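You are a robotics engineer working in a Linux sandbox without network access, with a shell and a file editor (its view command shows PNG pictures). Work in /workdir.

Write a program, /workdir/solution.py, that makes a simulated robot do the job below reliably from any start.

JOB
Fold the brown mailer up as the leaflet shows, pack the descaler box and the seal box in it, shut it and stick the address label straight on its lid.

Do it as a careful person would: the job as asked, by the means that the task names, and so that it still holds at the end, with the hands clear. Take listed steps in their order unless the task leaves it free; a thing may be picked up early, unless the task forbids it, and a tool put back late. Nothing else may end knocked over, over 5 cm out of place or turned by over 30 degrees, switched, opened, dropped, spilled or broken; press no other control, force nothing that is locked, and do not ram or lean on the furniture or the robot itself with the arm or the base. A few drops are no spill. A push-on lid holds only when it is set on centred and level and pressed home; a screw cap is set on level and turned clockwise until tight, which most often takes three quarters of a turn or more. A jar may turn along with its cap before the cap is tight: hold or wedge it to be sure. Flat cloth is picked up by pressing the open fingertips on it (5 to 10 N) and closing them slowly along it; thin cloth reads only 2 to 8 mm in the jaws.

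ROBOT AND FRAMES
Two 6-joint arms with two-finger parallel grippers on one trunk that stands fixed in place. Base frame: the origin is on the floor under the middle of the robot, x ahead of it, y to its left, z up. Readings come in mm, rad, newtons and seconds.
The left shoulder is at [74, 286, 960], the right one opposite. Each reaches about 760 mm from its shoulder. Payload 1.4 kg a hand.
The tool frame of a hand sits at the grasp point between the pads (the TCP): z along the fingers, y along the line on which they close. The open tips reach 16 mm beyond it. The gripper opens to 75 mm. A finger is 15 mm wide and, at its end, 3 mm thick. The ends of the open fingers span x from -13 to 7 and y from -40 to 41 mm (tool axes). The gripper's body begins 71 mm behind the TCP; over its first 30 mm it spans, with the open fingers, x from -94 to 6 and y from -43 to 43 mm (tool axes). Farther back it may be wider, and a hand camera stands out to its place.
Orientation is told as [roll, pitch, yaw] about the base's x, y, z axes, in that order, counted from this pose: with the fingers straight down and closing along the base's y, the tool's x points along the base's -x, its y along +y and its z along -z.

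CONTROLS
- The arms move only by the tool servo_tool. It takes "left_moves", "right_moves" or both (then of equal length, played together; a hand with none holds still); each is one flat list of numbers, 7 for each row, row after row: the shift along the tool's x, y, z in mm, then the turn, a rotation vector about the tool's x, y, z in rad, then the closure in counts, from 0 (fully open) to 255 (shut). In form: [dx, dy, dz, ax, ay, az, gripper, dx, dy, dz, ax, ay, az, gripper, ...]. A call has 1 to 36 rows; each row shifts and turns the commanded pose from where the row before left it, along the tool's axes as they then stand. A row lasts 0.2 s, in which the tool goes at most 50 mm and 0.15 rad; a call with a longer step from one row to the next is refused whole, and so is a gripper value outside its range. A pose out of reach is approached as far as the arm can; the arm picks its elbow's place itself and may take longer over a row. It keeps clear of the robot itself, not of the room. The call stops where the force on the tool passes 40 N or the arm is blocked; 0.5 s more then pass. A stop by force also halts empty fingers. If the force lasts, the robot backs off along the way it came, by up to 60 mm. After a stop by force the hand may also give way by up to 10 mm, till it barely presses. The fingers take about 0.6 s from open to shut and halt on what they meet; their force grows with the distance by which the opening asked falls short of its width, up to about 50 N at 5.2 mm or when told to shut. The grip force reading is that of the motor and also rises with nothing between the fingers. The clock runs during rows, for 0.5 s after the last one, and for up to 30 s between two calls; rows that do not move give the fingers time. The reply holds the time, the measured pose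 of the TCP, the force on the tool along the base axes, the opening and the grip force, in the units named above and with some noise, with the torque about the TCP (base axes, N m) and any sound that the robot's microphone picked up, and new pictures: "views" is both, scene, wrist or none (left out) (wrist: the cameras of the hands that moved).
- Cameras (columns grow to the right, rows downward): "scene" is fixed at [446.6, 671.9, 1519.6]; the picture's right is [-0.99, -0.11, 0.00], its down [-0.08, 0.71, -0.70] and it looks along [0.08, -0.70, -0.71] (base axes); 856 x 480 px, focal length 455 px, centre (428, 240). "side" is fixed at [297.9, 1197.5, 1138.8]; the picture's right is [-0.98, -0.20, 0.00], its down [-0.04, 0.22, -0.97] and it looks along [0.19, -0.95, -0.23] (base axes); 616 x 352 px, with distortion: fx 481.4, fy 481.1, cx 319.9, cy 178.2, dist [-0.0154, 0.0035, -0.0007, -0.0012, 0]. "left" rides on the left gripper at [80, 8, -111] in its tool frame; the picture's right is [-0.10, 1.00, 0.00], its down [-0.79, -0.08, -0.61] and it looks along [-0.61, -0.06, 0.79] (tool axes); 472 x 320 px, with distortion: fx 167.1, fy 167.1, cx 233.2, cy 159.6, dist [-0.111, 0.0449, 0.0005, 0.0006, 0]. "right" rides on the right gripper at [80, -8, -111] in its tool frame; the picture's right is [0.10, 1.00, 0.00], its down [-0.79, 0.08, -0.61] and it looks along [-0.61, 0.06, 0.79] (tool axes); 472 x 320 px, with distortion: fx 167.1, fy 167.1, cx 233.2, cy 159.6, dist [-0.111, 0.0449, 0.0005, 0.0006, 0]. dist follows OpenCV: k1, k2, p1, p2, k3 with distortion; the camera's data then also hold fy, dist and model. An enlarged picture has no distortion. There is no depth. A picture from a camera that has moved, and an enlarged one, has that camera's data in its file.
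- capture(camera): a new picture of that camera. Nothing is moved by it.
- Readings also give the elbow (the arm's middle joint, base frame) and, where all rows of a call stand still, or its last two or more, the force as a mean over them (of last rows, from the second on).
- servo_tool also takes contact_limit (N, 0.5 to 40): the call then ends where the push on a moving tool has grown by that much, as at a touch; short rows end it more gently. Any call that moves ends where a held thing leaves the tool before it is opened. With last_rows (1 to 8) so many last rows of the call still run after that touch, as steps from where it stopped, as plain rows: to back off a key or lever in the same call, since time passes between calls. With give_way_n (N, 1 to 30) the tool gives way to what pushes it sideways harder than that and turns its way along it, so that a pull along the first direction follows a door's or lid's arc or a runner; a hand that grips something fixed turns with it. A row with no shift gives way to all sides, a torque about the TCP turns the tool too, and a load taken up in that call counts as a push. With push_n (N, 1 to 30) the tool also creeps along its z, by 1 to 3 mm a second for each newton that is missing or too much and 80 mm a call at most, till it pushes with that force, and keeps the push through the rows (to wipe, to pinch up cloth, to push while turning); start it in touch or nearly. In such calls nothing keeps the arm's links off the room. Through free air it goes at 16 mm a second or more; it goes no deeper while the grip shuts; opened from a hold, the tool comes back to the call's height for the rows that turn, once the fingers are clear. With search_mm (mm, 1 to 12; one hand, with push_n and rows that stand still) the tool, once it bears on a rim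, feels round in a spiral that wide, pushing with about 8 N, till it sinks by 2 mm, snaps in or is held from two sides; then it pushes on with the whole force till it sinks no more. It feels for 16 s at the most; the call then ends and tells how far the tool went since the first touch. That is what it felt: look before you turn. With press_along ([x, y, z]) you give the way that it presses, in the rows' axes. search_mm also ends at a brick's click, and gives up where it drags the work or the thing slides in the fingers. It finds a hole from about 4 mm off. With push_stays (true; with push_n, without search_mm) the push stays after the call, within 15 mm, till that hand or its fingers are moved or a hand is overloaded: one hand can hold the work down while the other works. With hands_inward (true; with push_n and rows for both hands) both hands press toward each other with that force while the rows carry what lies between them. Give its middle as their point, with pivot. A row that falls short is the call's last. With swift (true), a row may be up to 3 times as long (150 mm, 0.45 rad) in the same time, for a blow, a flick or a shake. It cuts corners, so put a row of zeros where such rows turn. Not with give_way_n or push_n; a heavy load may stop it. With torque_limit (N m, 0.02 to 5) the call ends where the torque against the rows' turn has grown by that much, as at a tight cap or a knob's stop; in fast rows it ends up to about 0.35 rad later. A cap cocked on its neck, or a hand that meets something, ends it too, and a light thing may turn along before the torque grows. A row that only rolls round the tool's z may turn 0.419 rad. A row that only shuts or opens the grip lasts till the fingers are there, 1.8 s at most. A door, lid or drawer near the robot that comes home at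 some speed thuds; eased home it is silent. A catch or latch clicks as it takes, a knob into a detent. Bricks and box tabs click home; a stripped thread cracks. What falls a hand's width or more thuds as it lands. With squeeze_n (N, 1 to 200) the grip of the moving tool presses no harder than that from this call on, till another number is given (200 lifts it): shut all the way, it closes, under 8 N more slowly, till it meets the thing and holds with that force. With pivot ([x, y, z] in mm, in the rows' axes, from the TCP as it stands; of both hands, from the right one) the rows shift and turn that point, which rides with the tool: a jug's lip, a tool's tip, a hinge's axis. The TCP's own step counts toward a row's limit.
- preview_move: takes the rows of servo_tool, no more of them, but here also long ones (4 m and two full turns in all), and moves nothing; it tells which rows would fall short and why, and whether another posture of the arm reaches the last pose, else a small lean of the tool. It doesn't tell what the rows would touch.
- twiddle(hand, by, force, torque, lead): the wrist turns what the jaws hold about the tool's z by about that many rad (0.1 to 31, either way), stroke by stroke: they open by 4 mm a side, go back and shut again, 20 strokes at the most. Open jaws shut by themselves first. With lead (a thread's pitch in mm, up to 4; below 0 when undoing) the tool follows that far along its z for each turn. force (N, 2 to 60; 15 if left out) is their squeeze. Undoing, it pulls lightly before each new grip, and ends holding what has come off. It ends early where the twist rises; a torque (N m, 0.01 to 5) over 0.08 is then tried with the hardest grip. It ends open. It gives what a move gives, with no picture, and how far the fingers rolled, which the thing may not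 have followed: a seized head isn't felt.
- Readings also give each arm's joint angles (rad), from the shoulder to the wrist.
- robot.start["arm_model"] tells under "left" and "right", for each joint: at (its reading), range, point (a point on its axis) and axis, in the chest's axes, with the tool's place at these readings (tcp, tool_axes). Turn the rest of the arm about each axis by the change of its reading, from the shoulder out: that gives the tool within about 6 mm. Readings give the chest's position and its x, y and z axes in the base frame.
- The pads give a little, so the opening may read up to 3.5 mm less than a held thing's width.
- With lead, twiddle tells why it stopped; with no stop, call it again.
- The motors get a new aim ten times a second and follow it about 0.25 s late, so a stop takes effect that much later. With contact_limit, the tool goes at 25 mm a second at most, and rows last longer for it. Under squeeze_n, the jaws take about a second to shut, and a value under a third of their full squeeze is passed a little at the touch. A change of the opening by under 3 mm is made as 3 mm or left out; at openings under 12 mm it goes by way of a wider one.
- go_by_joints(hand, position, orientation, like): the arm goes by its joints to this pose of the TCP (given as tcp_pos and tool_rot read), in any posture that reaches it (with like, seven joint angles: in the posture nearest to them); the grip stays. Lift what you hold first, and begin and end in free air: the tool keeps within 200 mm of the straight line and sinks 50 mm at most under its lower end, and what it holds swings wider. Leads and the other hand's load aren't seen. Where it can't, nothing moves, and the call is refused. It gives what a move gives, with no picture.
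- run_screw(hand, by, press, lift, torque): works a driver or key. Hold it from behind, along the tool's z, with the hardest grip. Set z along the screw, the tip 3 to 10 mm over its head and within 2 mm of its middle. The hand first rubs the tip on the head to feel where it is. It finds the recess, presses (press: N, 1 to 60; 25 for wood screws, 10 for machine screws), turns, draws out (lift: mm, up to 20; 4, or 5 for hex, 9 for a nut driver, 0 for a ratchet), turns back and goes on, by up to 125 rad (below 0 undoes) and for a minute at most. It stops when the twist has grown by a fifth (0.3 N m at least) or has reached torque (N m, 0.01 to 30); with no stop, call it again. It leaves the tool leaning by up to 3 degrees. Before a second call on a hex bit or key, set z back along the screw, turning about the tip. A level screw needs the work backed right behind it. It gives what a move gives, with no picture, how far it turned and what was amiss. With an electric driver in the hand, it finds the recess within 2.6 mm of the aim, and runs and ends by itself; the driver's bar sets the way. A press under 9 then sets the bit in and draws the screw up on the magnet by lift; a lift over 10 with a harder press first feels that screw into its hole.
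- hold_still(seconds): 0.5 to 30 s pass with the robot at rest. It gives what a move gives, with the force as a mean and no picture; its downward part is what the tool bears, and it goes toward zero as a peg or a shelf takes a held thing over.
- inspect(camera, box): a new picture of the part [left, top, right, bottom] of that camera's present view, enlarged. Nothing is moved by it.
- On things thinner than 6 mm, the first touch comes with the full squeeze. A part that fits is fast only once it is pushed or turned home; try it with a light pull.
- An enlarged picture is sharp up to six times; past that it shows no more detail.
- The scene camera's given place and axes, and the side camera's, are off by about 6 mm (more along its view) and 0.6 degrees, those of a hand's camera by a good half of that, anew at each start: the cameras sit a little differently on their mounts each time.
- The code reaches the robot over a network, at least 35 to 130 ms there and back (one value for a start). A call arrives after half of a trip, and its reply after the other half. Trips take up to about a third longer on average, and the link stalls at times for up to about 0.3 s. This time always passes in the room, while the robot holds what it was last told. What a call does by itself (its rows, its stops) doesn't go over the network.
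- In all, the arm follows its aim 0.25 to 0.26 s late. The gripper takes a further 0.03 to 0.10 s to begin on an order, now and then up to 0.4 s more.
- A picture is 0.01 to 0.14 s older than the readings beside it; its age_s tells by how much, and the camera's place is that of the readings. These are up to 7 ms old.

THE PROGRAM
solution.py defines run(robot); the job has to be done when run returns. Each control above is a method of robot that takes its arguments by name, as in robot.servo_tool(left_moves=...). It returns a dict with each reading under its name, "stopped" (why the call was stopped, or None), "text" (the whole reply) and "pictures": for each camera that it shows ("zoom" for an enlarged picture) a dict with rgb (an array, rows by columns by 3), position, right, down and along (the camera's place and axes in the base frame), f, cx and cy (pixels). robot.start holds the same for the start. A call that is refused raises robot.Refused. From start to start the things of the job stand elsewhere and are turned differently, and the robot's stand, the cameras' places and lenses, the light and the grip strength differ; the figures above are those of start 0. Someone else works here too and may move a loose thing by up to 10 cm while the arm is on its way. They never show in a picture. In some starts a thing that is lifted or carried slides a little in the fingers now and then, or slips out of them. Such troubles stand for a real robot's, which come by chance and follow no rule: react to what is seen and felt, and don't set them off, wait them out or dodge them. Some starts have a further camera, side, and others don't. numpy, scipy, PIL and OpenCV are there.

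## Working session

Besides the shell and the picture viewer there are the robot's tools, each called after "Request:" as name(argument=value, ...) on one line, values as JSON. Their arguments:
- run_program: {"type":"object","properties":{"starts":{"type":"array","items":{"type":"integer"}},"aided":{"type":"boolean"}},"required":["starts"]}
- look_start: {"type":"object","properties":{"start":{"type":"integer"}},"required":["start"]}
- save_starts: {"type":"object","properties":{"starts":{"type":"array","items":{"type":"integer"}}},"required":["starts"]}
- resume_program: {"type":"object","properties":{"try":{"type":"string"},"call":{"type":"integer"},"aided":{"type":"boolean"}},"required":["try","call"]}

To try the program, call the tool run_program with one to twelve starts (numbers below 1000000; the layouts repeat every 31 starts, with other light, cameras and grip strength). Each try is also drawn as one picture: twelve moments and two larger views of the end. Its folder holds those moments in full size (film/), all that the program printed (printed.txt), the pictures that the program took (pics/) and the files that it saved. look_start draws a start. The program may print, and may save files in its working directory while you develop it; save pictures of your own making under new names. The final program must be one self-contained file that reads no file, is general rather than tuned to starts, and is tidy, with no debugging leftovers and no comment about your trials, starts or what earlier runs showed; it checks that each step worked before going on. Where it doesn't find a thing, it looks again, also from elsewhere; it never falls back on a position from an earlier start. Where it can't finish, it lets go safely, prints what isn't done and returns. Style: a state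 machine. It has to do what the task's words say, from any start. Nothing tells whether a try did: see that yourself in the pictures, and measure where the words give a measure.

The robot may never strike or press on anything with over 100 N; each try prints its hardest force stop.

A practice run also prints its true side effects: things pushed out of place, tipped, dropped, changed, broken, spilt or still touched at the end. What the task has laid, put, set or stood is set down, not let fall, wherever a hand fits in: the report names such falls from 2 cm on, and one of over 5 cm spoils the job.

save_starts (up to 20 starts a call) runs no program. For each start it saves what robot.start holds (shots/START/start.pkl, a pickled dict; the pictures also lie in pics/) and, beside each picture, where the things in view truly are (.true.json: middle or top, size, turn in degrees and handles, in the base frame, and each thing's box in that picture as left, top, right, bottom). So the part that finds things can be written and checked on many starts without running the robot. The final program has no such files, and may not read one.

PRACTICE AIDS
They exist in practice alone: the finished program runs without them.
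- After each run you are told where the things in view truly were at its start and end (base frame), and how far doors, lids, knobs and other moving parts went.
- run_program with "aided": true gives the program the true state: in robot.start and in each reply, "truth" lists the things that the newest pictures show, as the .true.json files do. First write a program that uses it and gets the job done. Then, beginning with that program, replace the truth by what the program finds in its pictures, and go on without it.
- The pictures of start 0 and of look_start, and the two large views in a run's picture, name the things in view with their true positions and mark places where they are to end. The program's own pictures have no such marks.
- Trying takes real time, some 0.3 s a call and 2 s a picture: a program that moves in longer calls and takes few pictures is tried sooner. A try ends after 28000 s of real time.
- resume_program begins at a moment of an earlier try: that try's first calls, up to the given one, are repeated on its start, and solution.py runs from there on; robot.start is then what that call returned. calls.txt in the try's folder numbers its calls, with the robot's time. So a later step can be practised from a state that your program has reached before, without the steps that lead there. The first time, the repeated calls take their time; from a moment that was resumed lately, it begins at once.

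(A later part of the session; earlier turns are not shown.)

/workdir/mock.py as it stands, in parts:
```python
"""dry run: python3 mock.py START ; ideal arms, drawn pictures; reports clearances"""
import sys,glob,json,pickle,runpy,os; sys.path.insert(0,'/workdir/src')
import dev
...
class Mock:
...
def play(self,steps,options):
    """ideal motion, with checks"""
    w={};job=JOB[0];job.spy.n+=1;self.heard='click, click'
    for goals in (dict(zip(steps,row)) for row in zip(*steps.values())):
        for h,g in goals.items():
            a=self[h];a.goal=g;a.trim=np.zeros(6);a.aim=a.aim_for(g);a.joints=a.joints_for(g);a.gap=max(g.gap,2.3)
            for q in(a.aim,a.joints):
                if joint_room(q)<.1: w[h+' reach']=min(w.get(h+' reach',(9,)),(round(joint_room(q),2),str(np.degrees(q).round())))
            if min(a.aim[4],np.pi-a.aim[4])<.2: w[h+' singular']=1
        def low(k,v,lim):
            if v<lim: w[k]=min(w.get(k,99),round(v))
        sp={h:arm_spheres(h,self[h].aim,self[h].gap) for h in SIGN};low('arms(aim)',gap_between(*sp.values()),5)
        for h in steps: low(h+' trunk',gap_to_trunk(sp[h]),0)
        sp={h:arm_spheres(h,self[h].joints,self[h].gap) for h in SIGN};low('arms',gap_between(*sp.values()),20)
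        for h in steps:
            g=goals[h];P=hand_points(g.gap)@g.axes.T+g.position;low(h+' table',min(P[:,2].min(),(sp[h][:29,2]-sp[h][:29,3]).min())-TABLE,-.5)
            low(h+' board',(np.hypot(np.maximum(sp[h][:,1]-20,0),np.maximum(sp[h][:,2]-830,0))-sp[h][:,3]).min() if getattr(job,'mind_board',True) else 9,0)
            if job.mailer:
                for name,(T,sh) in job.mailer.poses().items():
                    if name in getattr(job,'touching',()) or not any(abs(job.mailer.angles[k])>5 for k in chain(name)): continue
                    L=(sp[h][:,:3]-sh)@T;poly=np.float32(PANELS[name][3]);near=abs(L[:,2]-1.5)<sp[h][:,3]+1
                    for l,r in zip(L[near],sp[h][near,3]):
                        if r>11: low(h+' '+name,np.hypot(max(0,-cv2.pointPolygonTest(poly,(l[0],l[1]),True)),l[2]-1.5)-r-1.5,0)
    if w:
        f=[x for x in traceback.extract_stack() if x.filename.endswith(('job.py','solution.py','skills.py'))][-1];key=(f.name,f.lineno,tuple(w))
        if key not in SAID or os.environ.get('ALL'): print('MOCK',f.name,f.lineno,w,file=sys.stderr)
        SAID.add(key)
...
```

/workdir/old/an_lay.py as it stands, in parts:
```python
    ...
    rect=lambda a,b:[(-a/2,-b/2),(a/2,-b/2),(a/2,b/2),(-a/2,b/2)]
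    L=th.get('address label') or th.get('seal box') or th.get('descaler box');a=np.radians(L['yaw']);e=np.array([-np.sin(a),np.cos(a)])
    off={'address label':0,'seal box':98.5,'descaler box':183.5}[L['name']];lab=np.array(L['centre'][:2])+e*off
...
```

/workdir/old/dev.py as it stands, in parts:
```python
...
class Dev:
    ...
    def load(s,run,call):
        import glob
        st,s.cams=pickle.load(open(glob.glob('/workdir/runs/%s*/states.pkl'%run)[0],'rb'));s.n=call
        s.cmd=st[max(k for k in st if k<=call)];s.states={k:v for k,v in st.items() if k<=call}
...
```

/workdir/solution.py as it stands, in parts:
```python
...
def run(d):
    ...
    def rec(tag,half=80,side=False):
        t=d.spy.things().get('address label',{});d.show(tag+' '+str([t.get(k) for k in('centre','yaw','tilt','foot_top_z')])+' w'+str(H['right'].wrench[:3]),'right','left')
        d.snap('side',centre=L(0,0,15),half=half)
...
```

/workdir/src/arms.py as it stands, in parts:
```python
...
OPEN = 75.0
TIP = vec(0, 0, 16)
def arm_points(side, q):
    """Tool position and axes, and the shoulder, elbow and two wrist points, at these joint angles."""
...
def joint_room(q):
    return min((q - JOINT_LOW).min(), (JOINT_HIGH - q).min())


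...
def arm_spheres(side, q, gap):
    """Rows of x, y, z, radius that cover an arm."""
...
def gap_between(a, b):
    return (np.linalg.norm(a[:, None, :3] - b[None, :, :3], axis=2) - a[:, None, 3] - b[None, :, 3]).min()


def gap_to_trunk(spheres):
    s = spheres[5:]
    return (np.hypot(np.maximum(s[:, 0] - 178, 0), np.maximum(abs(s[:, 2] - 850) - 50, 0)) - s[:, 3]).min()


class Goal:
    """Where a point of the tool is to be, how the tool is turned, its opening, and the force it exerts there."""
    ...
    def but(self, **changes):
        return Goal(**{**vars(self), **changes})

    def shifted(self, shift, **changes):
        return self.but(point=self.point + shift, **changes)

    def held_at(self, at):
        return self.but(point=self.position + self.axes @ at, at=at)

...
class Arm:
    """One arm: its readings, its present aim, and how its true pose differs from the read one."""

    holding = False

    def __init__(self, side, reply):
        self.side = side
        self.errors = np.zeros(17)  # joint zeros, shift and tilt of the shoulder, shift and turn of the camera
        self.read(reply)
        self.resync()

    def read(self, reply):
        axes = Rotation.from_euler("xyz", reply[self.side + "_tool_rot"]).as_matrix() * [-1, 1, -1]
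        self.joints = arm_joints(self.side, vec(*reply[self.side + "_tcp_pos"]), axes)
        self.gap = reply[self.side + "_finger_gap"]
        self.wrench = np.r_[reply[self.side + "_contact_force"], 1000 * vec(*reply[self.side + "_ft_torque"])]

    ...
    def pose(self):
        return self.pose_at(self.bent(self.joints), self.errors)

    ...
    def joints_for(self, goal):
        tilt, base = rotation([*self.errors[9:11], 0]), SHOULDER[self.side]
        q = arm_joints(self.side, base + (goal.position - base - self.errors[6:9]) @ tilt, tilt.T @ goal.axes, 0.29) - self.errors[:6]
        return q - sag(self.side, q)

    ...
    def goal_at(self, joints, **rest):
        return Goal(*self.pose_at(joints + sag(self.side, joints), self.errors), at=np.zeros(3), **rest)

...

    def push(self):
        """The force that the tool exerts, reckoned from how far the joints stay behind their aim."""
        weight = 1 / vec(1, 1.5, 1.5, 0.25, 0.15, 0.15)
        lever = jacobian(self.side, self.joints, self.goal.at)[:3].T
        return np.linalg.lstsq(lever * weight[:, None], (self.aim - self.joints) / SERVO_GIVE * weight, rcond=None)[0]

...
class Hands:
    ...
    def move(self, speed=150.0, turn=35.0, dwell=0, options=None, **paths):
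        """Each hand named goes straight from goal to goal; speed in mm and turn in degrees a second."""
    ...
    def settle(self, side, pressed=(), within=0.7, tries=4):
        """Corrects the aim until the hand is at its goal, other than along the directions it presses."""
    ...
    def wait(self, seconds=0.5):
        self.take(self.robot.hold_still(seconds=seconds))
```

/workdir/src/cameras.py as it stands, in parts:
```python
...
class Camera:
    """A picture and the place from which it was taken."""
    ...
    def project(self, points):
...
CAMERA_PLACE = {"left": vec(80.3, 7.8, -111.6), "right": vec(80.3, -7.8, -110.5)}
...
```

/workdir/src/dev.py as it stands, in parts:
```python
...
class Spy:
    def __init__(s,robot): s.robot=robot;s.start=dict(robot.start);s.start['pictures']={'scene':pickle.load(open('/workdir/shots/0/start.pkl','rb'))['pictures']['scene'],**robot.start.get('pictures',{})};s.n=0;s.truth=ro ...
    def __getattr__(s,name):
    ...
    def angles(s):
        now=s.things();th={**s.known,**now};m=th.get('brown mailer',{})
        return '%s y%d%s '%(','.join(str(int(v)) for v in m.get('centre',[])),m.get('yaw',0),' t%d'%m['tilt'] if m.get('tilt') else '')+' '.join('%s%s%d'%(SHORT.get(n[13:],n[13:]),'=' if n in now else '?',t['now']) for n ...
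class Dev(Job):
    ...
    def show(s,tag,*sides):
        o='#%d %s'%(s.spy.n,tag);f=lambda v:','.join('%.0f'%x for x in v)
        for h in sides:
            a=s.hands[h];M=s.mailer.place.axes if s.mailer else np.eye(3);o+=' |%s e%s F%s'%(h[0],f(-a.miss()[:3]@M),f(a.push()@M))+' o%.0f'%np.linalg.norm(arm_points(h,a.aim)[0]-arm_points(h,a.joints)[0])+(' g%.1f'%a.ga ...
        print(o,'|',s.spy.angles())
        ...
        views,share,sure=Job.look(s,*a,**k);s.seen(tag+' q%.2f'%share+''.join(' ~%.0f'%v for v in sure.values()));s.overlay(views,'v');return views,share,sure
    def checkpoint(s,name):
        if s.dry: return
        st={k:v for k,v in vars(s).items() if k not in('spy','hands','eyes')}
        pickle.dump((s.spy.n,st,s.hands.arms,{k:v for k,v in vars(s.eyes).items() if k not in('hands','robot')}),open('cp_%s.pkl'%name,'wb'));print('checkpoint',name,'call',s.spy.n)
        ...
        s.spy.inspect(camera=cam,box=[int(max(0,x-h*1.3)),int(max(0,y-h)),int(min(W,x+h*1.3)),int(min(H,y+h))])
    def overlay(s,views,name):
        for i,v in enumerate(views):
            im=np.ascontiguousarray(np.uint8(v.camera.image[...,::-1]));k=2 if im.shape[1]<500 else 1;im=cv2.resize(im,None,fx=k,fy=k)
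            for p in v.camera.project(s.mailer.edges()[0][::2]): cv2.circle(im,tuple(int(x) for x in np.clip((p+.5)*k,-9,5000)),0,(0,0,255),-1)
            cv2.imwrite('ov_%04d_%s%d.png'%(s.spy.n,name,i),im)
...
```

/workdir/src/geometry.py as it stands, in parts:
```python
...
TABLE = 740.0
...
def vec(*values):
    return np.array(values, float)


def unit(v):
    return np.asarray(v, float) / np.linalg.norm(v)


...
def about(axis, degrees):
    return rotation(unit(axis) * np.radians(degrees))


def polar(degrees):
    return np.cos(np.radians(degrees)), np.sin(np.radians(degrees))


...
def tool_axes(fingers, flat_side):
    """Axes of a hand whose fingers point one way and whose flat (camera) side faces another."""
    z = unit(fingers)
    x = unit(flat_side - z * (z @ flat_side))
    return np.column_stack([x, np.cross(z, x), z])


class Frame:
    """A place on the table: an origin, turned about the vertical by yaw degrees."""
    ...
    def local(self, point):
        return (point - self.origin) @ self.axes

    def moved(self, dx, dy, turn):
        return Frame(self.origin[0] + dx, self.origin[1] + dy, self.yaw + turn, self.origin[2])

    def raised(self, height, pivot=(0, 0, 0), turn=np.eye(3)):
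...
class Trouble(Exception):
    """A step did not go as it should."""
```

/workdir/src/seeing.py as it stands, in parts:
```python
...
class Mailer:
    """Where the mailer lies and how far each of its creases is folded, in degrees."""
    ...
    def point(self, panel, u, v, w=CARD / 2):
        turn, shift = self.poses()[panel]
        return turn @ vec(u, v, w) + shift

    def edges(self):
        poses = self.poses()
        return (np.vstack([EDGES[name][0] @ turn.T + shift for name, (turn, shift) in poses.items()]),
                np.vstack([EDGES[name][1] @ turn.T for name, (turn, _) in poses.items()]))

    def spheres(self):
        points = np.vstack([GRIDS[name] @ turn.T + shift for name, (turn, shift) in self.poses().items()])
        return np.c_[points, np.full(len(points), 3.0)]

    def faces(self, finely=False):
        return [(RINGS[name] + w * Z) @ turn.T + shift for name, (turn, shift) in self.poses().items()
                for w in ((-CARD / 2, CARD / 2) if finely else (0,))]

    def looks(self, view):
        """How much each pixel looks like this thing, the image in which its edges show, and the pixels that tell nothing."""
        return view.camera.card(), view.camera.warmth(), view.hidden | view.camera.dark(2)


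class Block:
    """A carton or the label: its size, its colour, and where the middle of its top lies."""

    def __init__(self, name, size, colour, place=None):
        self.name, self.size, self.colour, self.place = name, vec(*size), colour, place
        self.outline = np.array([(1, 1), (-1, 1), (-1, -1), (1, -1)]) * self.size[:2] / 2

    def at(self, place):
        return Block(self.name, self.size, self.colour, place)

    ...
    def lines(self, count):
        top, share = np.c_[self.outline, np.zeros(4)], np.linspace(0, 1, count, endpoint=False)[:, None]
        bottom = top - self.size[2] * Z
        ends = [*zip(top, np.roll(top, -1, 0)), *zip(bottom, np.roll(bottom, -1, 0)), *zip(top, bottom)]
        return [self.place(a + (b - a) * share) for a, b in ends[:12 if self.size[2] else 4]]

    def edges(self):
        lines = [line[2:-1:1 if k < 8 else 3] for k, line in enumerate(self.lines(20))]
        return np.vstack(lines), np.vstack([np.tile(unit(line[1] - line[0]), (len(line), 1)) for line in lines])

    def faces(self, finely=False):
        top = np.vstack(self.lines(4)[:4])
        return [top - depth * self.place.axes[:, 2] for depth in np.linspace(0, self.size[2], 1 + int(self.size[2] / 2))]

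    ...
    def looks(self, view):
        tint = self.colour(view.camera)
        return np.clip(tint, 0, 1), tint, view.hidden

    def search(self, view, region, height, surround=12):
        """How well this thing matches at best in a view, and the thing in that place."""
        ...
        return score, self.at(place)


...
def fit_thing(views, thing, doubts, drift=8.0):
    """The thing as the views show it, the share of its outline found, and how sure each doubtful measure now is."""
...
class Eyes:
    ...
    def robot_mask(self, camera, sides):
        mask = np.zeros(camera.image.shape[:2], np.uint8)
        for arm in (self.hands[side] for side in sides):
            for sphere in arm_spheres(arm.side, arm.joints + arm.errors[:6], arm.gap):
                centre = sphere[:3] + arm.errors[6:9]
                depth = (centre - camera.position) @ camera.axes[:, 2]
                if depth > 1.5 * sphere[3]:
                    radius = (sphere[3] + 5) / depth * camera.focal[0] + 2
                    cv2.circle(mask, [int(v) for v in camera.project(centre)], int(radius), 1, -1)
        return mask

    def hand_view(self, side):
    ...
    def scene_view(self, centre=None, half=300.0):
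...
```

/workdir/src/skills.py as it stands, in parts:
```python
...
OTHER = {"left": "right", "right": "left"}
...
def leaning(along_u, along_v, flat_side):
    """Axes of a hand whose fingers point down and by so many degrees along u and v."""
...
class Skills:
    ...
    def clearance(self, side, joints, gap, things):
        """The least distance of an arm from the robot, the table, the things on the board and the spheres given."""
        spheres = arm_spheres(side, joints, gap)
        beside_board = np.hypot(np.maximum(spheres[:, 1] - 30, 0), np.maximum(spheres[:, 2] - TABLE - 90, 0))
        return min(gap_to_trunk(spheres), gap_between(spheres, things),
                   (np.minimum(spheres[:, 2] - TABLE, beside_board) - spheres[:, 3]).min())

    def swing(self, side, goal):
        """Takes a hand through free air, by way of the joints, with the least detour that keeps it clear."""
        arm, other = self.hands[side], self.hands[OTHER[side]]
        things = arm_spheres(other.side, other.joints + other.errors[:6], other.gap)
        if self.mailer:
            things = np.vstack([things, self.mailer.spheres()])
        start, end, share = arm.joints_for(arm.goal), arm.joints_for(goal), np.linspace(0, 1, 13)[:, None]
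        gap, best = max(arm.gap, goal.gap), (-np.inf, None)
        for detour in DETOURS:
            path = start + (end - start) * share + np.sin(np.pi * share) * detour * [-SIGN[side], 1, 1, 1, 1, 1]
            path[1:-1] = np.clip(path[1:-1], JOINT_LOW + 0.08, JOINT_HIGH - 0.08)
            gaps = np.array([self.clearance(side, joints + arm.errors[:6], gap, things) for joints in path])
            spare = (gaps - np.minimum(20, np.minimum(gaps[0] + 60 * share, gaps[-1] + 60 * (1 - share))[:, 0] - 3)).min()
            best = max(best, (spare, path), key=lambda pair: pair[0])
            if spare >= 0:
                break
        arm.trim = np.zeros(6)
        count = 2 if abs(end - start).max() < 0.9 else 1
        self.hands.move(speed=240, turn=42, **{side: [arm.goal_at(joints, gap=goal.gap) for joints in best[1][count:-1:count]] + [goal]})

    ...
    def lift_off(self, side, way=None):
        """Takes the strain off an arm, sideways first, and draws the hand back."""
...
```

```bash
cd /workdir; python3 - <<'EOF'
p='src/geometry.py';s=open(p).read()
s=s.replace('''        return Frame(self.origin[0] + dx, self.origin[1] + dy, self.yaw + turn, self.origin[2])
''','''        other = Frame(self.origin[0] + dx, self.origin[1] + dy, self.yaw + turn, self.origin[2])
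        other.axes = about(Z, turn) @ self.axes
        return other

    def within(self, x, y, z=0.0, turn=0.0):
        """A level place that is given in this one's axes."""
        x, y, z = self(x, y, z)
        return Frame(x, y, self.yaw + turn, z)
''')
open(p,'w').write(s)
p='src/seeing.py';s=open(p).read()
old=s[s.index('    def spheres(self):\n        reach = self.size'):s.index('    def looks(self, view):\n        tint')]
s=s.replace(old,'''    def gaps(self, spheres):
        beyond = abs(self.place.local(spheres[:, :3]) + self.size[2] / 2 * Z) - self.size / 2
        return np.linalg.norm(np.maximum(beyond, 0), axis=1) + np.minimum(beyond.max(1), 0) - spheres[:, 3]

''')
s=s.replace('def __init__(self, name, size, colour, place=None):','def __init__(self, name, size, colour=None, place=None):')
open(p,'w').write(s)
p='src/arms.py';s=open(p).read()
s=s.replace('''    holding = False

    def __init__''','''    holding, load = False, np.zeros((0, 4))

    def __init__''')
s=s.replace('''    def push(self):
        """The force''','''    def spheres(self, joints=None, gap=None):
        """Spheres that cover the arm and its load, as it stands or at other joint angles."""
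        joints = (self.joints if joints is None else joints) + self.errors[:6]
        spheres = arm_spheres(self.side, joints, self.gap if gap is None else gap)
        if self.holding and len(self.load):
            position, axes, _ = arm_points(self.side, joints)
            spheres = np.vstack([spheres, np.c_[position + self.load[:, :3] @ axes.T, self.load[:, 3]]])
        return spheres + [*self.errors[6:9], 0]

    def push(self):
        """The force''')
open(p,'w').write(s)
p='src/skills.py';s=open(p).read()
s=s.replace('''        spheres = arm_spheres(side, joints, gap)
        beside_board''','''        spheres = self.hands[side].spheres(joints, gap)
        beside_board''')
s=s.replace('''        arm, other = self.hands[side], self.hands[OTHER[side]]
        things = arm_spheres(other.side, other.joints + other.errors[:6], other.gap)
        if self.mailer:
            things = np.vstack([things, self.mailer.spheres()])
        start''','''        arm, things = self.hands[side], self.in_the_way(side)
        start''')
s=s.replace('self.clearance(side, joints + arm.errors[:6], gap, things)','self.clearance(side, joints, gap, things)')
s=s.replace('''    def swing(self, side, goal):''','''    def in_the_way(self, side):
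        return np.vstack([self.hands[OTHER[side]].spheres()] + ([self.mailer.spheres()] if self.mailer else []))

    def room(self, side, goals, blocks=(), things=None):
        """The least room of an arm in any of the goals: to its limits, at 100 mm a radian, and to the robot, table, blocks and spheres."""
        arm, least = self.hands[side], np.inf
        for goal in goals:
            joints = arm.joints_for(goal)
            miss = np.linalg.norm(arm.goal_at(joints).position - goal.position)
            least = min(least, 100 * min(joint_room(joints) - 0.06, np.sin(joints[4]) - 0.15) - miss)
            if least < 0:
                break
            spheres = arm.spheres(joints, goal.gap)
            thick = spheres[spheres[:, 3] > 11]
            least = min(least, gap_to_trunk(spheres) - 10, (thick[:, 2] - thick[:, 3]).min() - TABLE,
                        np.inf if things is None else gap_between(spheres, things) - 10,
                        *(block.gaps(thick).min() for block in blocks))
        return least

    def lookout(self, side, target, distance, unlike=None):
        """Takes a hand to where its camera sees a point from above, if told so from another side than before; gives that view."""
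        ray, things, choices = about(Y, -12) @ Z, self.in_the_way(side), []
        for heading in range(0, 360, 30):
            for slant, bearing in [(0, 0)] + [(slant, bearing) for slant in (15, 30, 45) for bearing in range(0, 360, 45)]:
                tilt = about(vec(*polar(bearing), 0), slant)
                axes = tilt @ tool_axes(-Z, vec(*polar(heading), 0)) @ about(Y, 12)
                goal = Goal(target - distance * axes @ ray, axes, OPEN, CAMERA_PLACE[side])
                room = self.room(side, [goal])
                if room > 5:
                    room = min(room, self.clearance(side, self.hands[side].joints_for(goal), OPEN, things) - 15)
                novelty = 0 if unlike is None else min(30, np.degrees(np.arccos(np.clip(-tilt[:, 2] @ unit(target - unlike), -1, 1))))
                choices.append((min(room, 25) - slant / 3 + novelty / 2 - 100 * (room < 5), goal))
        merit, goal = max(choices, key=lambda choice: choice[0])
        if merit < -50:
            raise Trouble(f"the {side} hand cannot look at {target.round()}")
        self.swing(side, goal.held_at(TIP))
        self.hands.wait()
        return self.eyes.hand_view(side)

    def swing(self, side, goal):''')
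open(p,'w').write(s)
p='src/seeing.py';s=open(p).read()
s=s.replace('''            for sphere in arm_spheres(arm.side, arm.joints + arm.errors[:6], arm.gap):
                centre = sphere[:3] + arm.errors[6:9]
''','''            for sphere in arm_spheres(arm.side, arm.joints + arm.errors[:6], arm.gap):
                centre = sphere[:3] + arm.errors[6:9]
''')
open(p,'w').write(s)
p='src/job.py';s=open(p).read()
s=s.replace('class Job(Skills):','class Folding(Skills):').replace('# ---------------------------------------------------------------- the job','# ---------------------------------------------------------------- folding and shutting the mailer')
open('src/folding.py','w').write(s)
EOF
cat > src/packing.py <<'EOF'
from folding import *

# ---------------------------------------------------------------- the cartons and the label
# The label's own axes: y from the end that juts out of its feeder to the other end.

DESCALER = Block("descaler box", (90, 50, 20), Camera.blue)
SEALS = Block("seal box", (75, 46, 18), Camera.yellow)
LABEL = Block("address label", (60, 90, 0), Camera.white)
BOARD_TOP, FEEDER_TOP = TABLE + 12, TABLE + 87
FEEDER_OUTLINE = ((56, -19), (56, 93), (-56, 93), (-56, -19))
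SEARCH_REGION = ((170, -560), (790, 330))
SEARCH_SPOTS = ((480, -150), (480, -340), (640, -230), (320, -250), (450, 40))
PACKING_LEAN, PACKING_SQUEEZE = 35, 12
TIP_CORNER = vec(7, 0, 16)


class Packing(Folding):
    def find(self, thing, height, surround=12):
        """Looks for a carton or the label, first with the scene camera and then from above, and measures it from close by."""
        for spot in (None, *SEARCH_SPOTS):
            view = self.eyes.scene_view() if spot is None else self.lookout("right", vec(*spot, height), 370)
            score, guess = thing.search(view, SEARCH_REGION, height, surround)
            self.note(f"{thing.name} from {spot}: {score:.2f} {guess.place.origin.round()} {guess.place.yaw:.0f}")
            camera = None
            for _ in range(2 * (score > 0.45)):
                view = self.lookout("right", guess.place.origin, 250, camera)
                camera, near = view.camera.position, guess.place.origin[:2] + vec(-1, 1)[:, None] * 110
                score, close = thing.search(view, near, height, surround)
                close, share, _ = fit_thing([view], close, {"height": 2 if np.ndim(surround) else 8}, 10)
                self.note(f"   close {score:.2f} {share:.2f}", close, view)
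                if score > 0.55 and share > 0.7:
                    return close
        raise Trouble(f"the {thing.name} was not found")

    def find_label(self):
        """The label on its feeder; notes where the feeder and the board under it stand."""
        label = self.find(LABEL, FEEDER_TOP, FEEDER_OUTLINE)
        self.fixtures = [Block("feeder", (120, 118, 75), place=label.place.within(0, 38)),
                         Block("board", (160, 340, 12), place=label.place.within(0, -68, BOARD_TOP - FEEDER_TOP))]
        return label

    def grasping(self, carton, way, gap, rise=0.0):
        """The goal with the fingers astride a carton; the way tells toward which end they lean, and how far they roll."""
        end, lean, roll = way
        place = carton.place.within(0, 0, -carton.size[2], end)
        return Goal(place(2, 0, 2 + rise), place.axes @ about(X, roll) @ leaning(lean, 0, -X), gap, TIP_CORNER)

    def best_grasp(self, carton, blocks):
        """The room that the best way of taking a carton leaves, and that way."""
        def merit(way):
            room = self.room("right", [self.grasping(carton, way, carton.size[1] + 20, rise) for rise in (0, 25, 55, 110)], blocks)
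            return min(room, 12) - abs(way[1] - PACKING_LEAN) / 4 - abs(way[2]) / 5, way

        return max(merit((end, lean, roll)) for end in (0, 180) for lean in (27, 35, 43) for roll in (0, -6, 6, -11, 11))

    def shove(self, carton, blocks):
        """Two fingertips on a carton's top turn and slide it to where it can be taken."""
        hands, place = self.hands, carton.place
        shifts = [vec(0, 0, 0)] + [size * vec(*polar(bearing), 0) for size in (20, 40) for bearing in range(0, 360, 45)]
        moves = sorted(((shift, turn) for shift in shifts for turn in range(-90, 91, 15)), key=lambda move: np.linalg.norm(move[0]) + abs(move[1]) / 1.5)
        for shift, turn in moves[1:]:
            places = [place.moved(*shift[:2] * t, turn * t) for t in np.linspace(0, 1, 5)]
            rims = np.vstack([np.c_[line, np.zeros(len(line))] for there in places for line in carton.at(there).lines(5)[:4]])
            if min(block.gaps(rims).min() for block in blocks) < 5 or self.best_grasp(carton.at(places[-1]), blocks)[0] < 6:
                continue
            ways = [[Goal(there.origin, there.axes @ about(Z, across) @ leaning(lean, 0, -X), gap, TIP + vec(7 * np.sign(lean), 0, 0)) for there in places]
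                    for across, gap in ((0, 26), (90, 48), (180, 26), (270, 48)) for lean in (-15, 0, 15, 30, 45)]
            room, path = max(((self.room("right", path + [path[0].shifted(90 * Z), path[-1].shifted(90 * Z)], blocks), path) for path in ways), key=lambda pair: pair[0])
            if room > 4:
                self.note(f"shove {shift.round()} {turn} room {room:.0f}")
                self.swing("right", path[0].shifted(90 * Z))
                hands.move(speed=100, right=path[0].shifted(8 * Z))
                hands.settle("right", within=2)
                hands.move(speed=50, right=[goal.but(force=-4 * Z) for goal in path])
                hands.settle("right", pressed=[Z], within=3)
                return self.lift_off("right", 90 * Z)
        raise Trouble(f"the {carton.name} lies out of reach")

    def pick(self, carton, way):
        """Takes a carton, after a last look, and lifts it. Gives the carton and the goal as they were when the fingers closed."""
        hands, gap = self.hands, carton.size[1] + 20
        self.swing("right", self.grasping(carton, way, gap, 110))
        hands.move(right=self.grasping(carton, way, gap, 45))
        hands.settle("right", within=2)
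        view = self.eyes.hand_view("right")
        seen, share, _ = fit_thing([view], carton, {"height": 2}, 4)
        self.note(f"   before {share:.2f}", seen, view)
        if share < 0.5 or np.linalg.norm(seen.place.origin - carton.place.origin) > 12:
            hands.move(right=self.grasping(carton, way, gap, 110))
            raise Trouble(f"the {carton.name} is no longer where it was seen")
        goal = self.grasping(seen, way, gap)
        hands.move(speed=100, right=goal.shifted(22 * Z))
        hands.settle("right", within=1.5)
        hands.move(speed=60, right=goal)
        hands.settle("right", within=1.5, tries=2)
        self.show("astride", "right")
        self.close_on("right", goal, carton.size[1] - 6, PACKING_SQUEEZE)
        self.show("closed", "right")
        grip = Goal(*hands["right"].pose(), 0, np.zeros(3)).held_at(TIP_CORNER)
        ends = seen.place(np.outer((-1, 0, 1), X) * (seen.size[0] / 2 - 18) - 4 * Z)
        hands["right"].load = np.c_[(ends - grip.position) @ grip.axes, np.full(3, 24)]
        hands.move(speed=100, right=goal.shifted(110 * Z, gap=0))
        return seen, way

    def put(self, carton, way, across):
        """Sets the carton that is in hand down on the mailer's floor, near the back wall."""
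        hands, place = self.hands, self.mailer.place
        way = 0, way[1], 0
        there = carton.at(place.within(across, HALF_DEPTH - 9 - carton.size[0] / 2, CARD + carton.size[2], 90))
        goal, back = self.grasping(there, way, 0), place.axes[:, 1]
        self.swing("right", goal.shifted(110 * Z - 60 * back))
        hands.move(speed=100, right=[goal.shifted(85 * Z - 25 * back), goal.shifted(74 * Z - 4 * back)])
        hands.settle("right", within=1.5)
        self.show("over", "right")
        hands.move(speed=60, right=goal.shifted(28 * Z))
        hands.settle("right", within=1.5, tries=2)
        hands.move(speed=40, dwell=1, right=goal.but(force=-3 * Z))
        self.show("down", "right")
        high, gap = hands["right"].point(TIP_CORNER)[2] - goal.point[2], hands["right"].gap
        if high > 10 or gap < carton.size[1] - 6:
            hands.move(speed=80, right=[goal.shifted(80 * Z), goal.shifted(110 * Z - 60 * back)])
            raise Trouble(f"the {carton.name} did not come down on the mailer's floor")
        hands["right"].holding = False
        goal = goal.but(gap=carton.size[1] + 7)
        hands.move(dwell=2, right=goal)
        hands.move(speed=100, right=[goal.shifted(30 * Z), goal.shifted(75 * Z - 25 * back), goal.shifted(110 * Z - 70 * back)])

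    def holding_label(self, place, way, gap=0.0, along=-28.0, rise=0.0):
        """The goal with the label's free end between the pads. The way tells how far that end is bent up,
        how far askew the fingers point, and where their flat side faces."""
        bend, askew, flat = way
        forward, aside = polar(askew)
        axes = place.axes @ about(X, -bend) @ tool_axes(vec(aside, forward, 0), flat * vec(-forward, aside, 0))
        return Goal(place(0, along, rise), axes, gap, TIP + 7 * np.sign(flat * askew) * X)

    def peeling(self, place, way):
        """The goals by which the open fingers come to the label, and those by which they then peel it off."""
        grip = self.holding_label(place, way, 30)
        back = -(30 + abs(way[1]) / 4) * grip.axes[:, 2]
        return ([grip.shifted(back + 80 * Z), grip.shifted(back), grip],
                [self.holding_label(place, way, 0, along, rise) for along, rise in ((-26, 12), (-20, 28), (-8, 50), (2, 80), (2, 110))])

    def laying(self, place, way):
        """The goals by which the label's far end is laid on the lid, and those by which the fingers then leave it."""
        rise = 0.45 * way[0]
        goals = [self.holding_label(place, way, 0, along, rise + more) for along, more in ((-8, 75), (-8, 38), (-15, 12), (-19, 0))]
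        opened = goals[-1].shifted(4 * Z, gap=12)
        away = -(42 + abs(way[1]) / 6) * opened.axes[:, 2]
        return goals, [opened, opened.shifted(away), opened.shifted(away + 50 * Z)]

    def label_spot(self, turn):
        return self.mailer.place.within(12, 1, WALL + CARD / 2, turn)

    def plan_label(self, label):
        """Which hand takes the label in which way, and in which way and turn it lays it."""
        box, plans = [Block("mailer", (200, 126, WALL + CARD), place=self.mailer.place.within(0, 0, WALL + CARD))], []
        for side in SIGN:
            for askew in range(-90, 91, 10):
                for flat in (-1, 1):
                    if flat * askew < -30:
                        continue
                    taken = max((min(12, self.room(side, sum(self.peeling(label.place, way), []), self.fixtures)) - abs(way[0] - 20) / 10, way)
                                for way in ((bend, askew, flat) for bend in (-10, 5, 20, 35, 50)))
                    if taken[0] > -20:
                        laid = max((min(12, self.room(side, sum(self.laying(self.label_spot(turn), way), []), box + self.fixtures)) - abs(way[0] - 30) / 8, way, turn)
                                   for way in ((bend, askew, flat) for bend in (22, 30, 40, 50)) for turn in (0, 180))
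                        plans.append((min(taken[0], laid[0]) + (taken[0] + laid[0]) / 10 - abs(askew) / 60, side, taken[1], *laid[1:]))
        return max(plans, default=(-np.inf,))
EOF
cat > src/job.py <<'EOF'
from packing import *


class Job(Packing):
    pass
EOF
python3 - <<'EOF'
p='/workdir/src/dev.py';s=open(p).read()
s=s.replace("    def checkpoint(s,name):","""    def note(s,text,thing=None,view=None):
        if thing is not None:
            t={**s.spy.known,**s.spy.things()}.get(thing.name);text+=' %s %.1f'%(thing.place.origin,thing.place.yaw)
            if t: text+=' true %s %s'%(t['centre'],t['yaw'])
        print('#%d %s'%(s.spy.n,text))
        if view is not None and not s.dry: s.overlay([view],'t',thing)
    def checkpoint(s,name):""")
s=s.replace("def overlay(s,views,name):","def overlay(s,views,name,thing=None):").replace("v.camera.project(s.mailer.edges()[0][::2])","v.camera.project((thing or s.mailer).edges()[0][::2])")
open(p,'w').write(s)
p='/workdir/mock.py';s=open(p).read()
s=s.replace("('job.py','solution.py','skills.py')","('job.py','solution.py','skills.py','folding.py','packing.py')")
open(p,'w').write(s)
EOF
cat > /tmp/s/p2.py <<'EOF'
import sys,json,pickle,time; sys.path.insert(0,'/workdir/src'); sys.path.insert(0,'/workdir')
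from mock import *
lay=json.load(open('/workdir/layouts.json'))
d=Dev(Mock(0));d.dry=True
for n in range(31):
    x,y,a=lay[str(n)]['label'];L=Frame(x,y,np.degrees(a),827);o='%2d'%n;label=LABEL.at(L)
    d.fixtures = [Block("feeder", (120, 118, 75), place=label.place.within(0, 38)),Block("board", (160, 340, 12), place=label.place.within(0, -68, BOARD_TOP - FEEDER_TOP))]
    S=SEALS.at(L.within(0,-98.5,770-827));D=DESCALER.at(L.within(0,-183.5,772-827));t=time.time()
    for c,others in((D,[S]),(S,[])):
        m,w=d.best_grasp(c,d.fixtures+[label]+others);o+=' | %s %.0f %s'%(c.name[:4],m,w)
    for pl in(Frame(385,220,-105),Frame(385,170,-90),Frame(385,170,-45)):
        d.mailer=Mailer(pl);r=d.plan_label(label);o+=' | %.0f %s'%(r[0],str(r[1:]).replace(' ',''))
    print(o,'%.0fs'%(time.time()-t),flush=True)
EOF
python3 /tmp/s/p2.py
```

```text
 0 | desc 12 (0, 35, 0) | seal 4 (0, 35, 11) | 14 ('right',(20,50,1),(30,50,1),180) | 10 ('right',(35,60,1),(50,60,1),180) | 13 ('right',(20,10,1),(40,10,1),0) 1s
 1 | desc 12 (180, 35, 0) | seal 4 (180, 35, -11) | 13 ('right',(20,-30,-1),(40,-30,-1),0) | 13 ('right',(20,0,-1),(40,0,-1),0) | 14 ('right',(20,-10,-1),(30,-10,-1),0) 3s
 2 | desc 12 (0, 35, 0) | seal 4 (0, 35, 11) | 12 ('right',(35,50,1),(30,50,1),180) | 13 ('right',(20,0,-1),(40,0,-1),0) | 14 ('right',(20,-10,1),(30,-10,1),0) 2s
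 3 | desc -46 (180, 27, 11) | seal -9 (180, 27, 0) | -39 ('left',(20,-70,-1),(22,-70,-1),0) | -30 ('left',(20,-70,-1),(50,-70,-1),180) | 10 ('left',(20,-70,-1),(50,-70,-1),180) 1s
 4 | desc 12 (180, 35, 0) | seal 4 (180, 35, -11) | 13 ('right',(20,-30,-1),(40,-30,-1),0) | 13 ('right',(20,0,-1),(40,0,-1),0) | 14 ('right',(20,-10,1),(30,-10,1),0) 3s
 5 | desc -78 (0, 27, -11) | seal -5 (180, 35, 11) | -39 ('left',(20,-70,-1),(22,-70,-1),0) | -30 ('left',(20,-70,-1),(50,-70,-1),180) | 10 ('left',(20,-70,-1),(50,-70,-1),180) 1s
 6 | desc 12 (180, 35, 0) | seal 4 (180, 35, -11) | 13 ('right',(20,-30,-1),(40,-30,-1),0) | 13 ('right',(20,0,-1),(40,0,-1),0) | 14 ('right',(20,-10,-1),(30,-10,-1),0) 2s
 7 | desc 10 (180, 35, 11) | seal 4 (180, 35, -11) | -17 ('right',(50,-80,-1),(30,-80,-1),0) | -16 ('right',(50,-80,-1),(50,-80,-1),0) | -4 ('left',(50,-80,-1),(40,-80,-1),180) 1s
 8 | desc 9 (180, 43, 6) | seal 3 (180, 43, -11) | 11 ('left',(5,-20,1),(50,-20,1),0) | 12 ('left',(5,-20,1),(40,-20,1),0) | 14 ('left',(20,-50,-1),(30,-50,-1),180) 2s
 9 | desc 12 (180, 35, 0) | seal 4 (180, 35, -11) | 13 ('right',(20,-30,-1),(40,-30,-1),0) | 13 ('right',(20,0,-1),(40,0,-1),0) | 14 ('right',(20,-10,-1),(30,-10,-1),0) 3s
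10 | desc 12 (180, 35, 0) | seal 4 (180, 35, -11) | 13 ('left',(20,20,-1),(40,20,-1),0) | 13 ('right',(20,0,-1),(40,0,-1),0) | 14 ('right',(20,-10,1),(30,-10,1),0) 4s
11 | desc 12 (0, 35, 0) | seal 4 (0, 35, 11) | 12 ('right',(35,50,1),(30,50,1),180) | 13 ('right',(35,0,-1),(40,0,-1),0) | 14 ('right',(20,-10,1),(30,-10,1),0) 2s
12 | desc 12 (0, 35, 0) | seal -1 (0, 43, 11) | 14 ('right',(20,50,1),(30,50,1),180) | 13 ('right',(20,0,-1),(40,0,-1),0) | 14 ('right',(20,-10,1),(30,-10,1),0) 3s
13 | desc 12 (0, 35, 0) | seal 4 (0, 35, 11) | -3 ('right',(35,60,1),(40,60,1),180) | -4 ('right',(35,60,1),(50,60,1),180) | 13 ('right',(20,10,1),(40,10,1),0) 1s
14 | desc 12 (0, 35, 0) | seal 4 (0, 35, 11) | 14 ('right',(20,50,1),(30,50,1),180) | 13 ('right',(20,0,-1),(40,0,-1),0) | 14 ('right',(20,-10,1),(30,-10,1),0) 2s
15 | desc 12 (180, 35, 0) | seal 4 (180, 27, -11) | 12 ('left',(5,0,1),(50,0,1),0) | 13 ('left',(20,-10,1),(40,-10,1),0) | 13 ('left',(5,0,1),(40,0,1),0) 2s
16 | desc 12 (180, 35, 0) | seal 4 (180, 35, -11) | -39 ('left',(20,-70,-1),(22,-70,-1),0) | -30 ('left',(20,-70,-1),(50,-70,-1),180) | 10 ('left',(20,-70,-1),(50,-70,-1),180) 1s
17 | desc 12 (180, 35, 0) | seal 4 (180, 35, -11) | 13 ('left',(20,20,-1),(40,20,-1),0) | 13 ('right',(20,0,-1),(40,0,-1),0) | 14 ('right',(20,-10,1),(30,-10,1),0) 4s
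18 | desc 12 (0, 35, 0) | seal 4 (0, 35, 11) | -67 ('left',(35,-90,-1),(22,-90,-1),0) | -85 ('left',(35,-90,-1),(30,-90,-1),180) | -36 ('left',(35,-90,-1),(50,-90,-1),180) 1s
19 | desc 12 (0, 35, 0) | seal 4 (0, 35, 11) | 12 ('right',(35,60,1),(40,60,1),180) | -1 ('right',(35,80,1),(30,80,1),180) | -11 ('right',(50,40,1),(30,40,1),0) 1s
20 | desc 12 (0, 35, 0) | seal 4 (0, 35, 11) | 12 ('right',(35,50,1),(30,50,1),180) | 11 ('left',(20,50,1),(50,50,1),0) | 14 ('right',(20,-10,1),(30,-10,1),0) 2s
21 | desc 12 (0, 35, 0) | seal 4 (0, 35, 11) | 14 ('right',(20,50,1),(30,50,1),180) | 11 ('right',(20,60,1),(50,60,1),180) | -1 ('right',(20,40,1),(30,40,1),0) 1s
22 | desc 12 (180, 35, 0) | seal 4 (180, 35, -11) | 12 ('right',(35,-30,-1),(40,-30,-1),0) | 13 ('left',(20,-20,1),(40,-20,1),0) | 14 ('right',(20,-40,-1),(30,-40,-1),0) 2s
23 | desc 12 (0, 35, 0) | seal 4 (0, 35, 11) | 14 ('right',(20,50,1),(30,50,1),180) | 11 ('right',(20,60,1),(50,60,1),180) | 13 ('right',(20,10,1),(40,10,1),0) 1s
24 | desc 12 (0, 35, 0) | seal 4 (0, 35, 11) | -39 ('left',(35,-70,-1),(22,-70,-1),0) | -30 ('left',(35,-70,-1),(50,-70,-1),180) | 10 ('left',(35,-70,-1),(50,-70,-1),180) 1s
25 | desc 12 (0, 35, 0) | seal 4 (0, 35, 11) | -22 ('right',(50,70,1),(40,70,1),180) | -22 ('right',(50,70,1),(50,70,1),180) | 10 ('left',(50,-70,-1),(50,-70,-1),180) 1s
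26 | desc -6 (0, 43, 11) | seal 0 (0, 27, 11) | -4 ('right',(20,80,1),(30,80,1),180) | -3 ('right',(35,-30,1),(22,-30,1),0) | 13 ('right',(20,0,1),(40,0,1),0) 1s
27 | desc -1 (180, 43, 11) | seal 4 (180, 35, -11) | 11 ('left',(35,10,1),(50,10,1),0) | 13 ('right',(35,0,-1),(40,0,-1),0) | 13 ('right',(35,0,-1),(40,0,-1),0) 2s
28 | desc 12 (180, 35, 0) | seal 4 (180, 35, -11) | 11 ('left',(5,-10,1),(50,-10,1),0) | 12 ('left',(5,-10,1),(40,-10,1),0) | 14 ('left',(20,-50,-1),(30,-50,-1),180) 2s
29 | desc 12 (0, 35, 0) | seal 4 (0, 35, 11) | 0 ('right',(50,70,1),(40,70,1),180) | -1 ('right',(50,70,1),(40,70,1),180) | -5 ('left',(50,-80,-1),(40,-80,-1),180) 1s
30 | desc 12 (0, 35, 0) | seal 4 (0, 35, 11) | 12 ('right',(35,50,1),(30,50,1),180) | 11 ('left',(20,50,1),(50,50,1),0) | 14 ('right',(20,-10,1),(30,-10,1),0) 2s
```

```bash
cd /workdir; cat > /tmp/s/p3.py <<'EOF'
import sys,json,pickle,time; sys.path.insert(0,'/workdir/src'); sys.path.insert(0,'/workdir')
from mock import *
lay=json.load(open('/workdir/layouts.json'))
d=Dev(Mock(0));d.dry=True
W=[(a,f) for f in(-1,1) for a in range(-100,101,10) if f*a>=-30]
for n in (3,5,7,8,13,15,16,18,19,21,24,25,26,27,28,29):
    x,y,a=lay[str(n)]['label'];L=Frame(x,y,np.degrees(a),827);o='%2d'%n;label=LABEL.at(L)
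    d.fixtures = [Block("feeder", (120, 118, 75), place=label.place.within(0, 38)),Block("board", (160, 340, 12), place=label.place.within(0, -68, BOARD_TOP - FEEDER_TOP))]
    for side in SIGN:
        o+=' | '+side[0]
        for a,f in W:
            ok=[b for b in(0,20,35,50,65) if d.room(side,sum(d.peeling(L,(b,a,f)),[]),d.fixtures)>3]
            if ok: o+=' %d%s:%d'%(a,'+-'[f<0],min(ok))
    print(o,flush=True)
for side in SIGN:
  for a,f in W[::2]:
    o='%s %d%s:'%(side[0],a,'+-'[f<0])
    for x,y in((385,220),(420,140),(480,140)):
        ok=[]
        for yaw in range(-180,0,15):
            d.mailer=Mailer(Frame(x,y,yaw));box=[Block("mailer", (200, 126, WALL + CARD), place=d.mailer.place.within(0, 0, WALL + CARD))]
            if max(d.room(side,sum(d.laying(d.label_spot(t),(b,a,f)),[]),box) for b in(25,35,50) for t in(0,180))>3: ok.append(yaw)
        o+=' '+''.join('#' if yaw in ok else '.' for yaw in range(-180,0,15))
    print(o)
EOF
python3 /tmp/s/p3.py
```

```text
 3 | l -90-:0 -80-:0 -70-:20 -60-:65 | r
 5 | l -90-:0 -80-:0 -70-:0 -60-:65 | r
 7 | l -90-:0 -80-:35 | r -70-:65 -60-:65
 8 | l -90-:0 -80-:0 -70-:0 -60-:0 -50-:0 -30+:0 -20+:0 | r -80-:20 -70-:0 -60-:20 -50-:35 -40-:65
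13 | l | r 0+:35 10+:20 20+:20 30+:20 40+:20
15 | l -30+:35 -20+:20 -10+:20 0+:0 | r -20-:35 -10-:35 0-:50
16 | l -90-:20 -80-:0 -70-:0 -60-:35 | r
18 | l | r 60+:65 70+:65
19 | l | r 40+:65 50+:50 60+:35 70+:35 80+:20
21 | l | r 40+:0 50+:0 60+:0 70+:20 80+:50
24 | l -90-:0 -80-:0 -70-:20 -60-:65 | r
25 | l -90-:0 -80-:20 -70-:35 -60-:65 | r 50+:65 60+:65 70+:65
26 | l | r 30-:50 -30+:35 -20+:20 -10+:20 0+:20 10+:20 20+:50 30+:65
27 | l 10+:35 20+:35 30+:35 40+:35 50+:50 60+:50 70+:50 80+:65 | r -40-:35 -30-:50 -20-:50 -10-:35 0-:35 10-:35 20-:50 30-:50 -30+:35 -20+:35 -10+:35 0+:35 10+:35 20+:35
28 | l -90-:0 -80-:0 -70-:0 -60-:0 -50-:0 -40-:0 -30-:0 -30+:0 -20+:0 -10+:0 0+:0 | r -80-:35 -70-:20 -60-:0 -50-:20 -40-:35 -30-:65
29 | l -90-:0 -80-:65 | r 50+:65 60+:65 70+:50
l -100-: ............ ............ ............
l -80-: .........#.. ........#... ........##..
l -60-: ........###. ..##....#### ####....####
l -40-: ....#....### #####...#### #####....###
l -20-: ######....## #####.....## ######....##
l 0-: #######..... ######...... #######.....
l 20-: ..######.... .######..... ..#####.....
l -30+: ....####.... ..#####..... ..######....
l -10+: ....######.. ...######... ...######...
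l 10+: ....######## ....#######. ....#######.
l 30+: ##...####### #....####### #...########
l 50+: ............ ##....###### ##...#######
l 70+: ............ .#....##.... ###...######
l 90+: ............ ............ ............
r -100-: ............ ............ ............
r -80-: ......###... ......##.... #...####....
r -60-: ....######.. ..#######... .########...
r -40-: ....#######. ...#######.. ...#######..
r -20-: ......###### ....#######. ....#######.
r 0-: #.......#### ......###### ......######
r 20-: #........### #......##### #......#####
r -30+: ........#### .......##### .......####.
r -10+: #.......#### #......##### #......#####
r 10+: ###......### ###.....#### ##......####
r 30+: ####......## ####.....### ###......###
r 50+: ..####...... ######....## #####....###
r 70+: ...####..... .######..... ######....##
r 90+: ............ ............ ............
```

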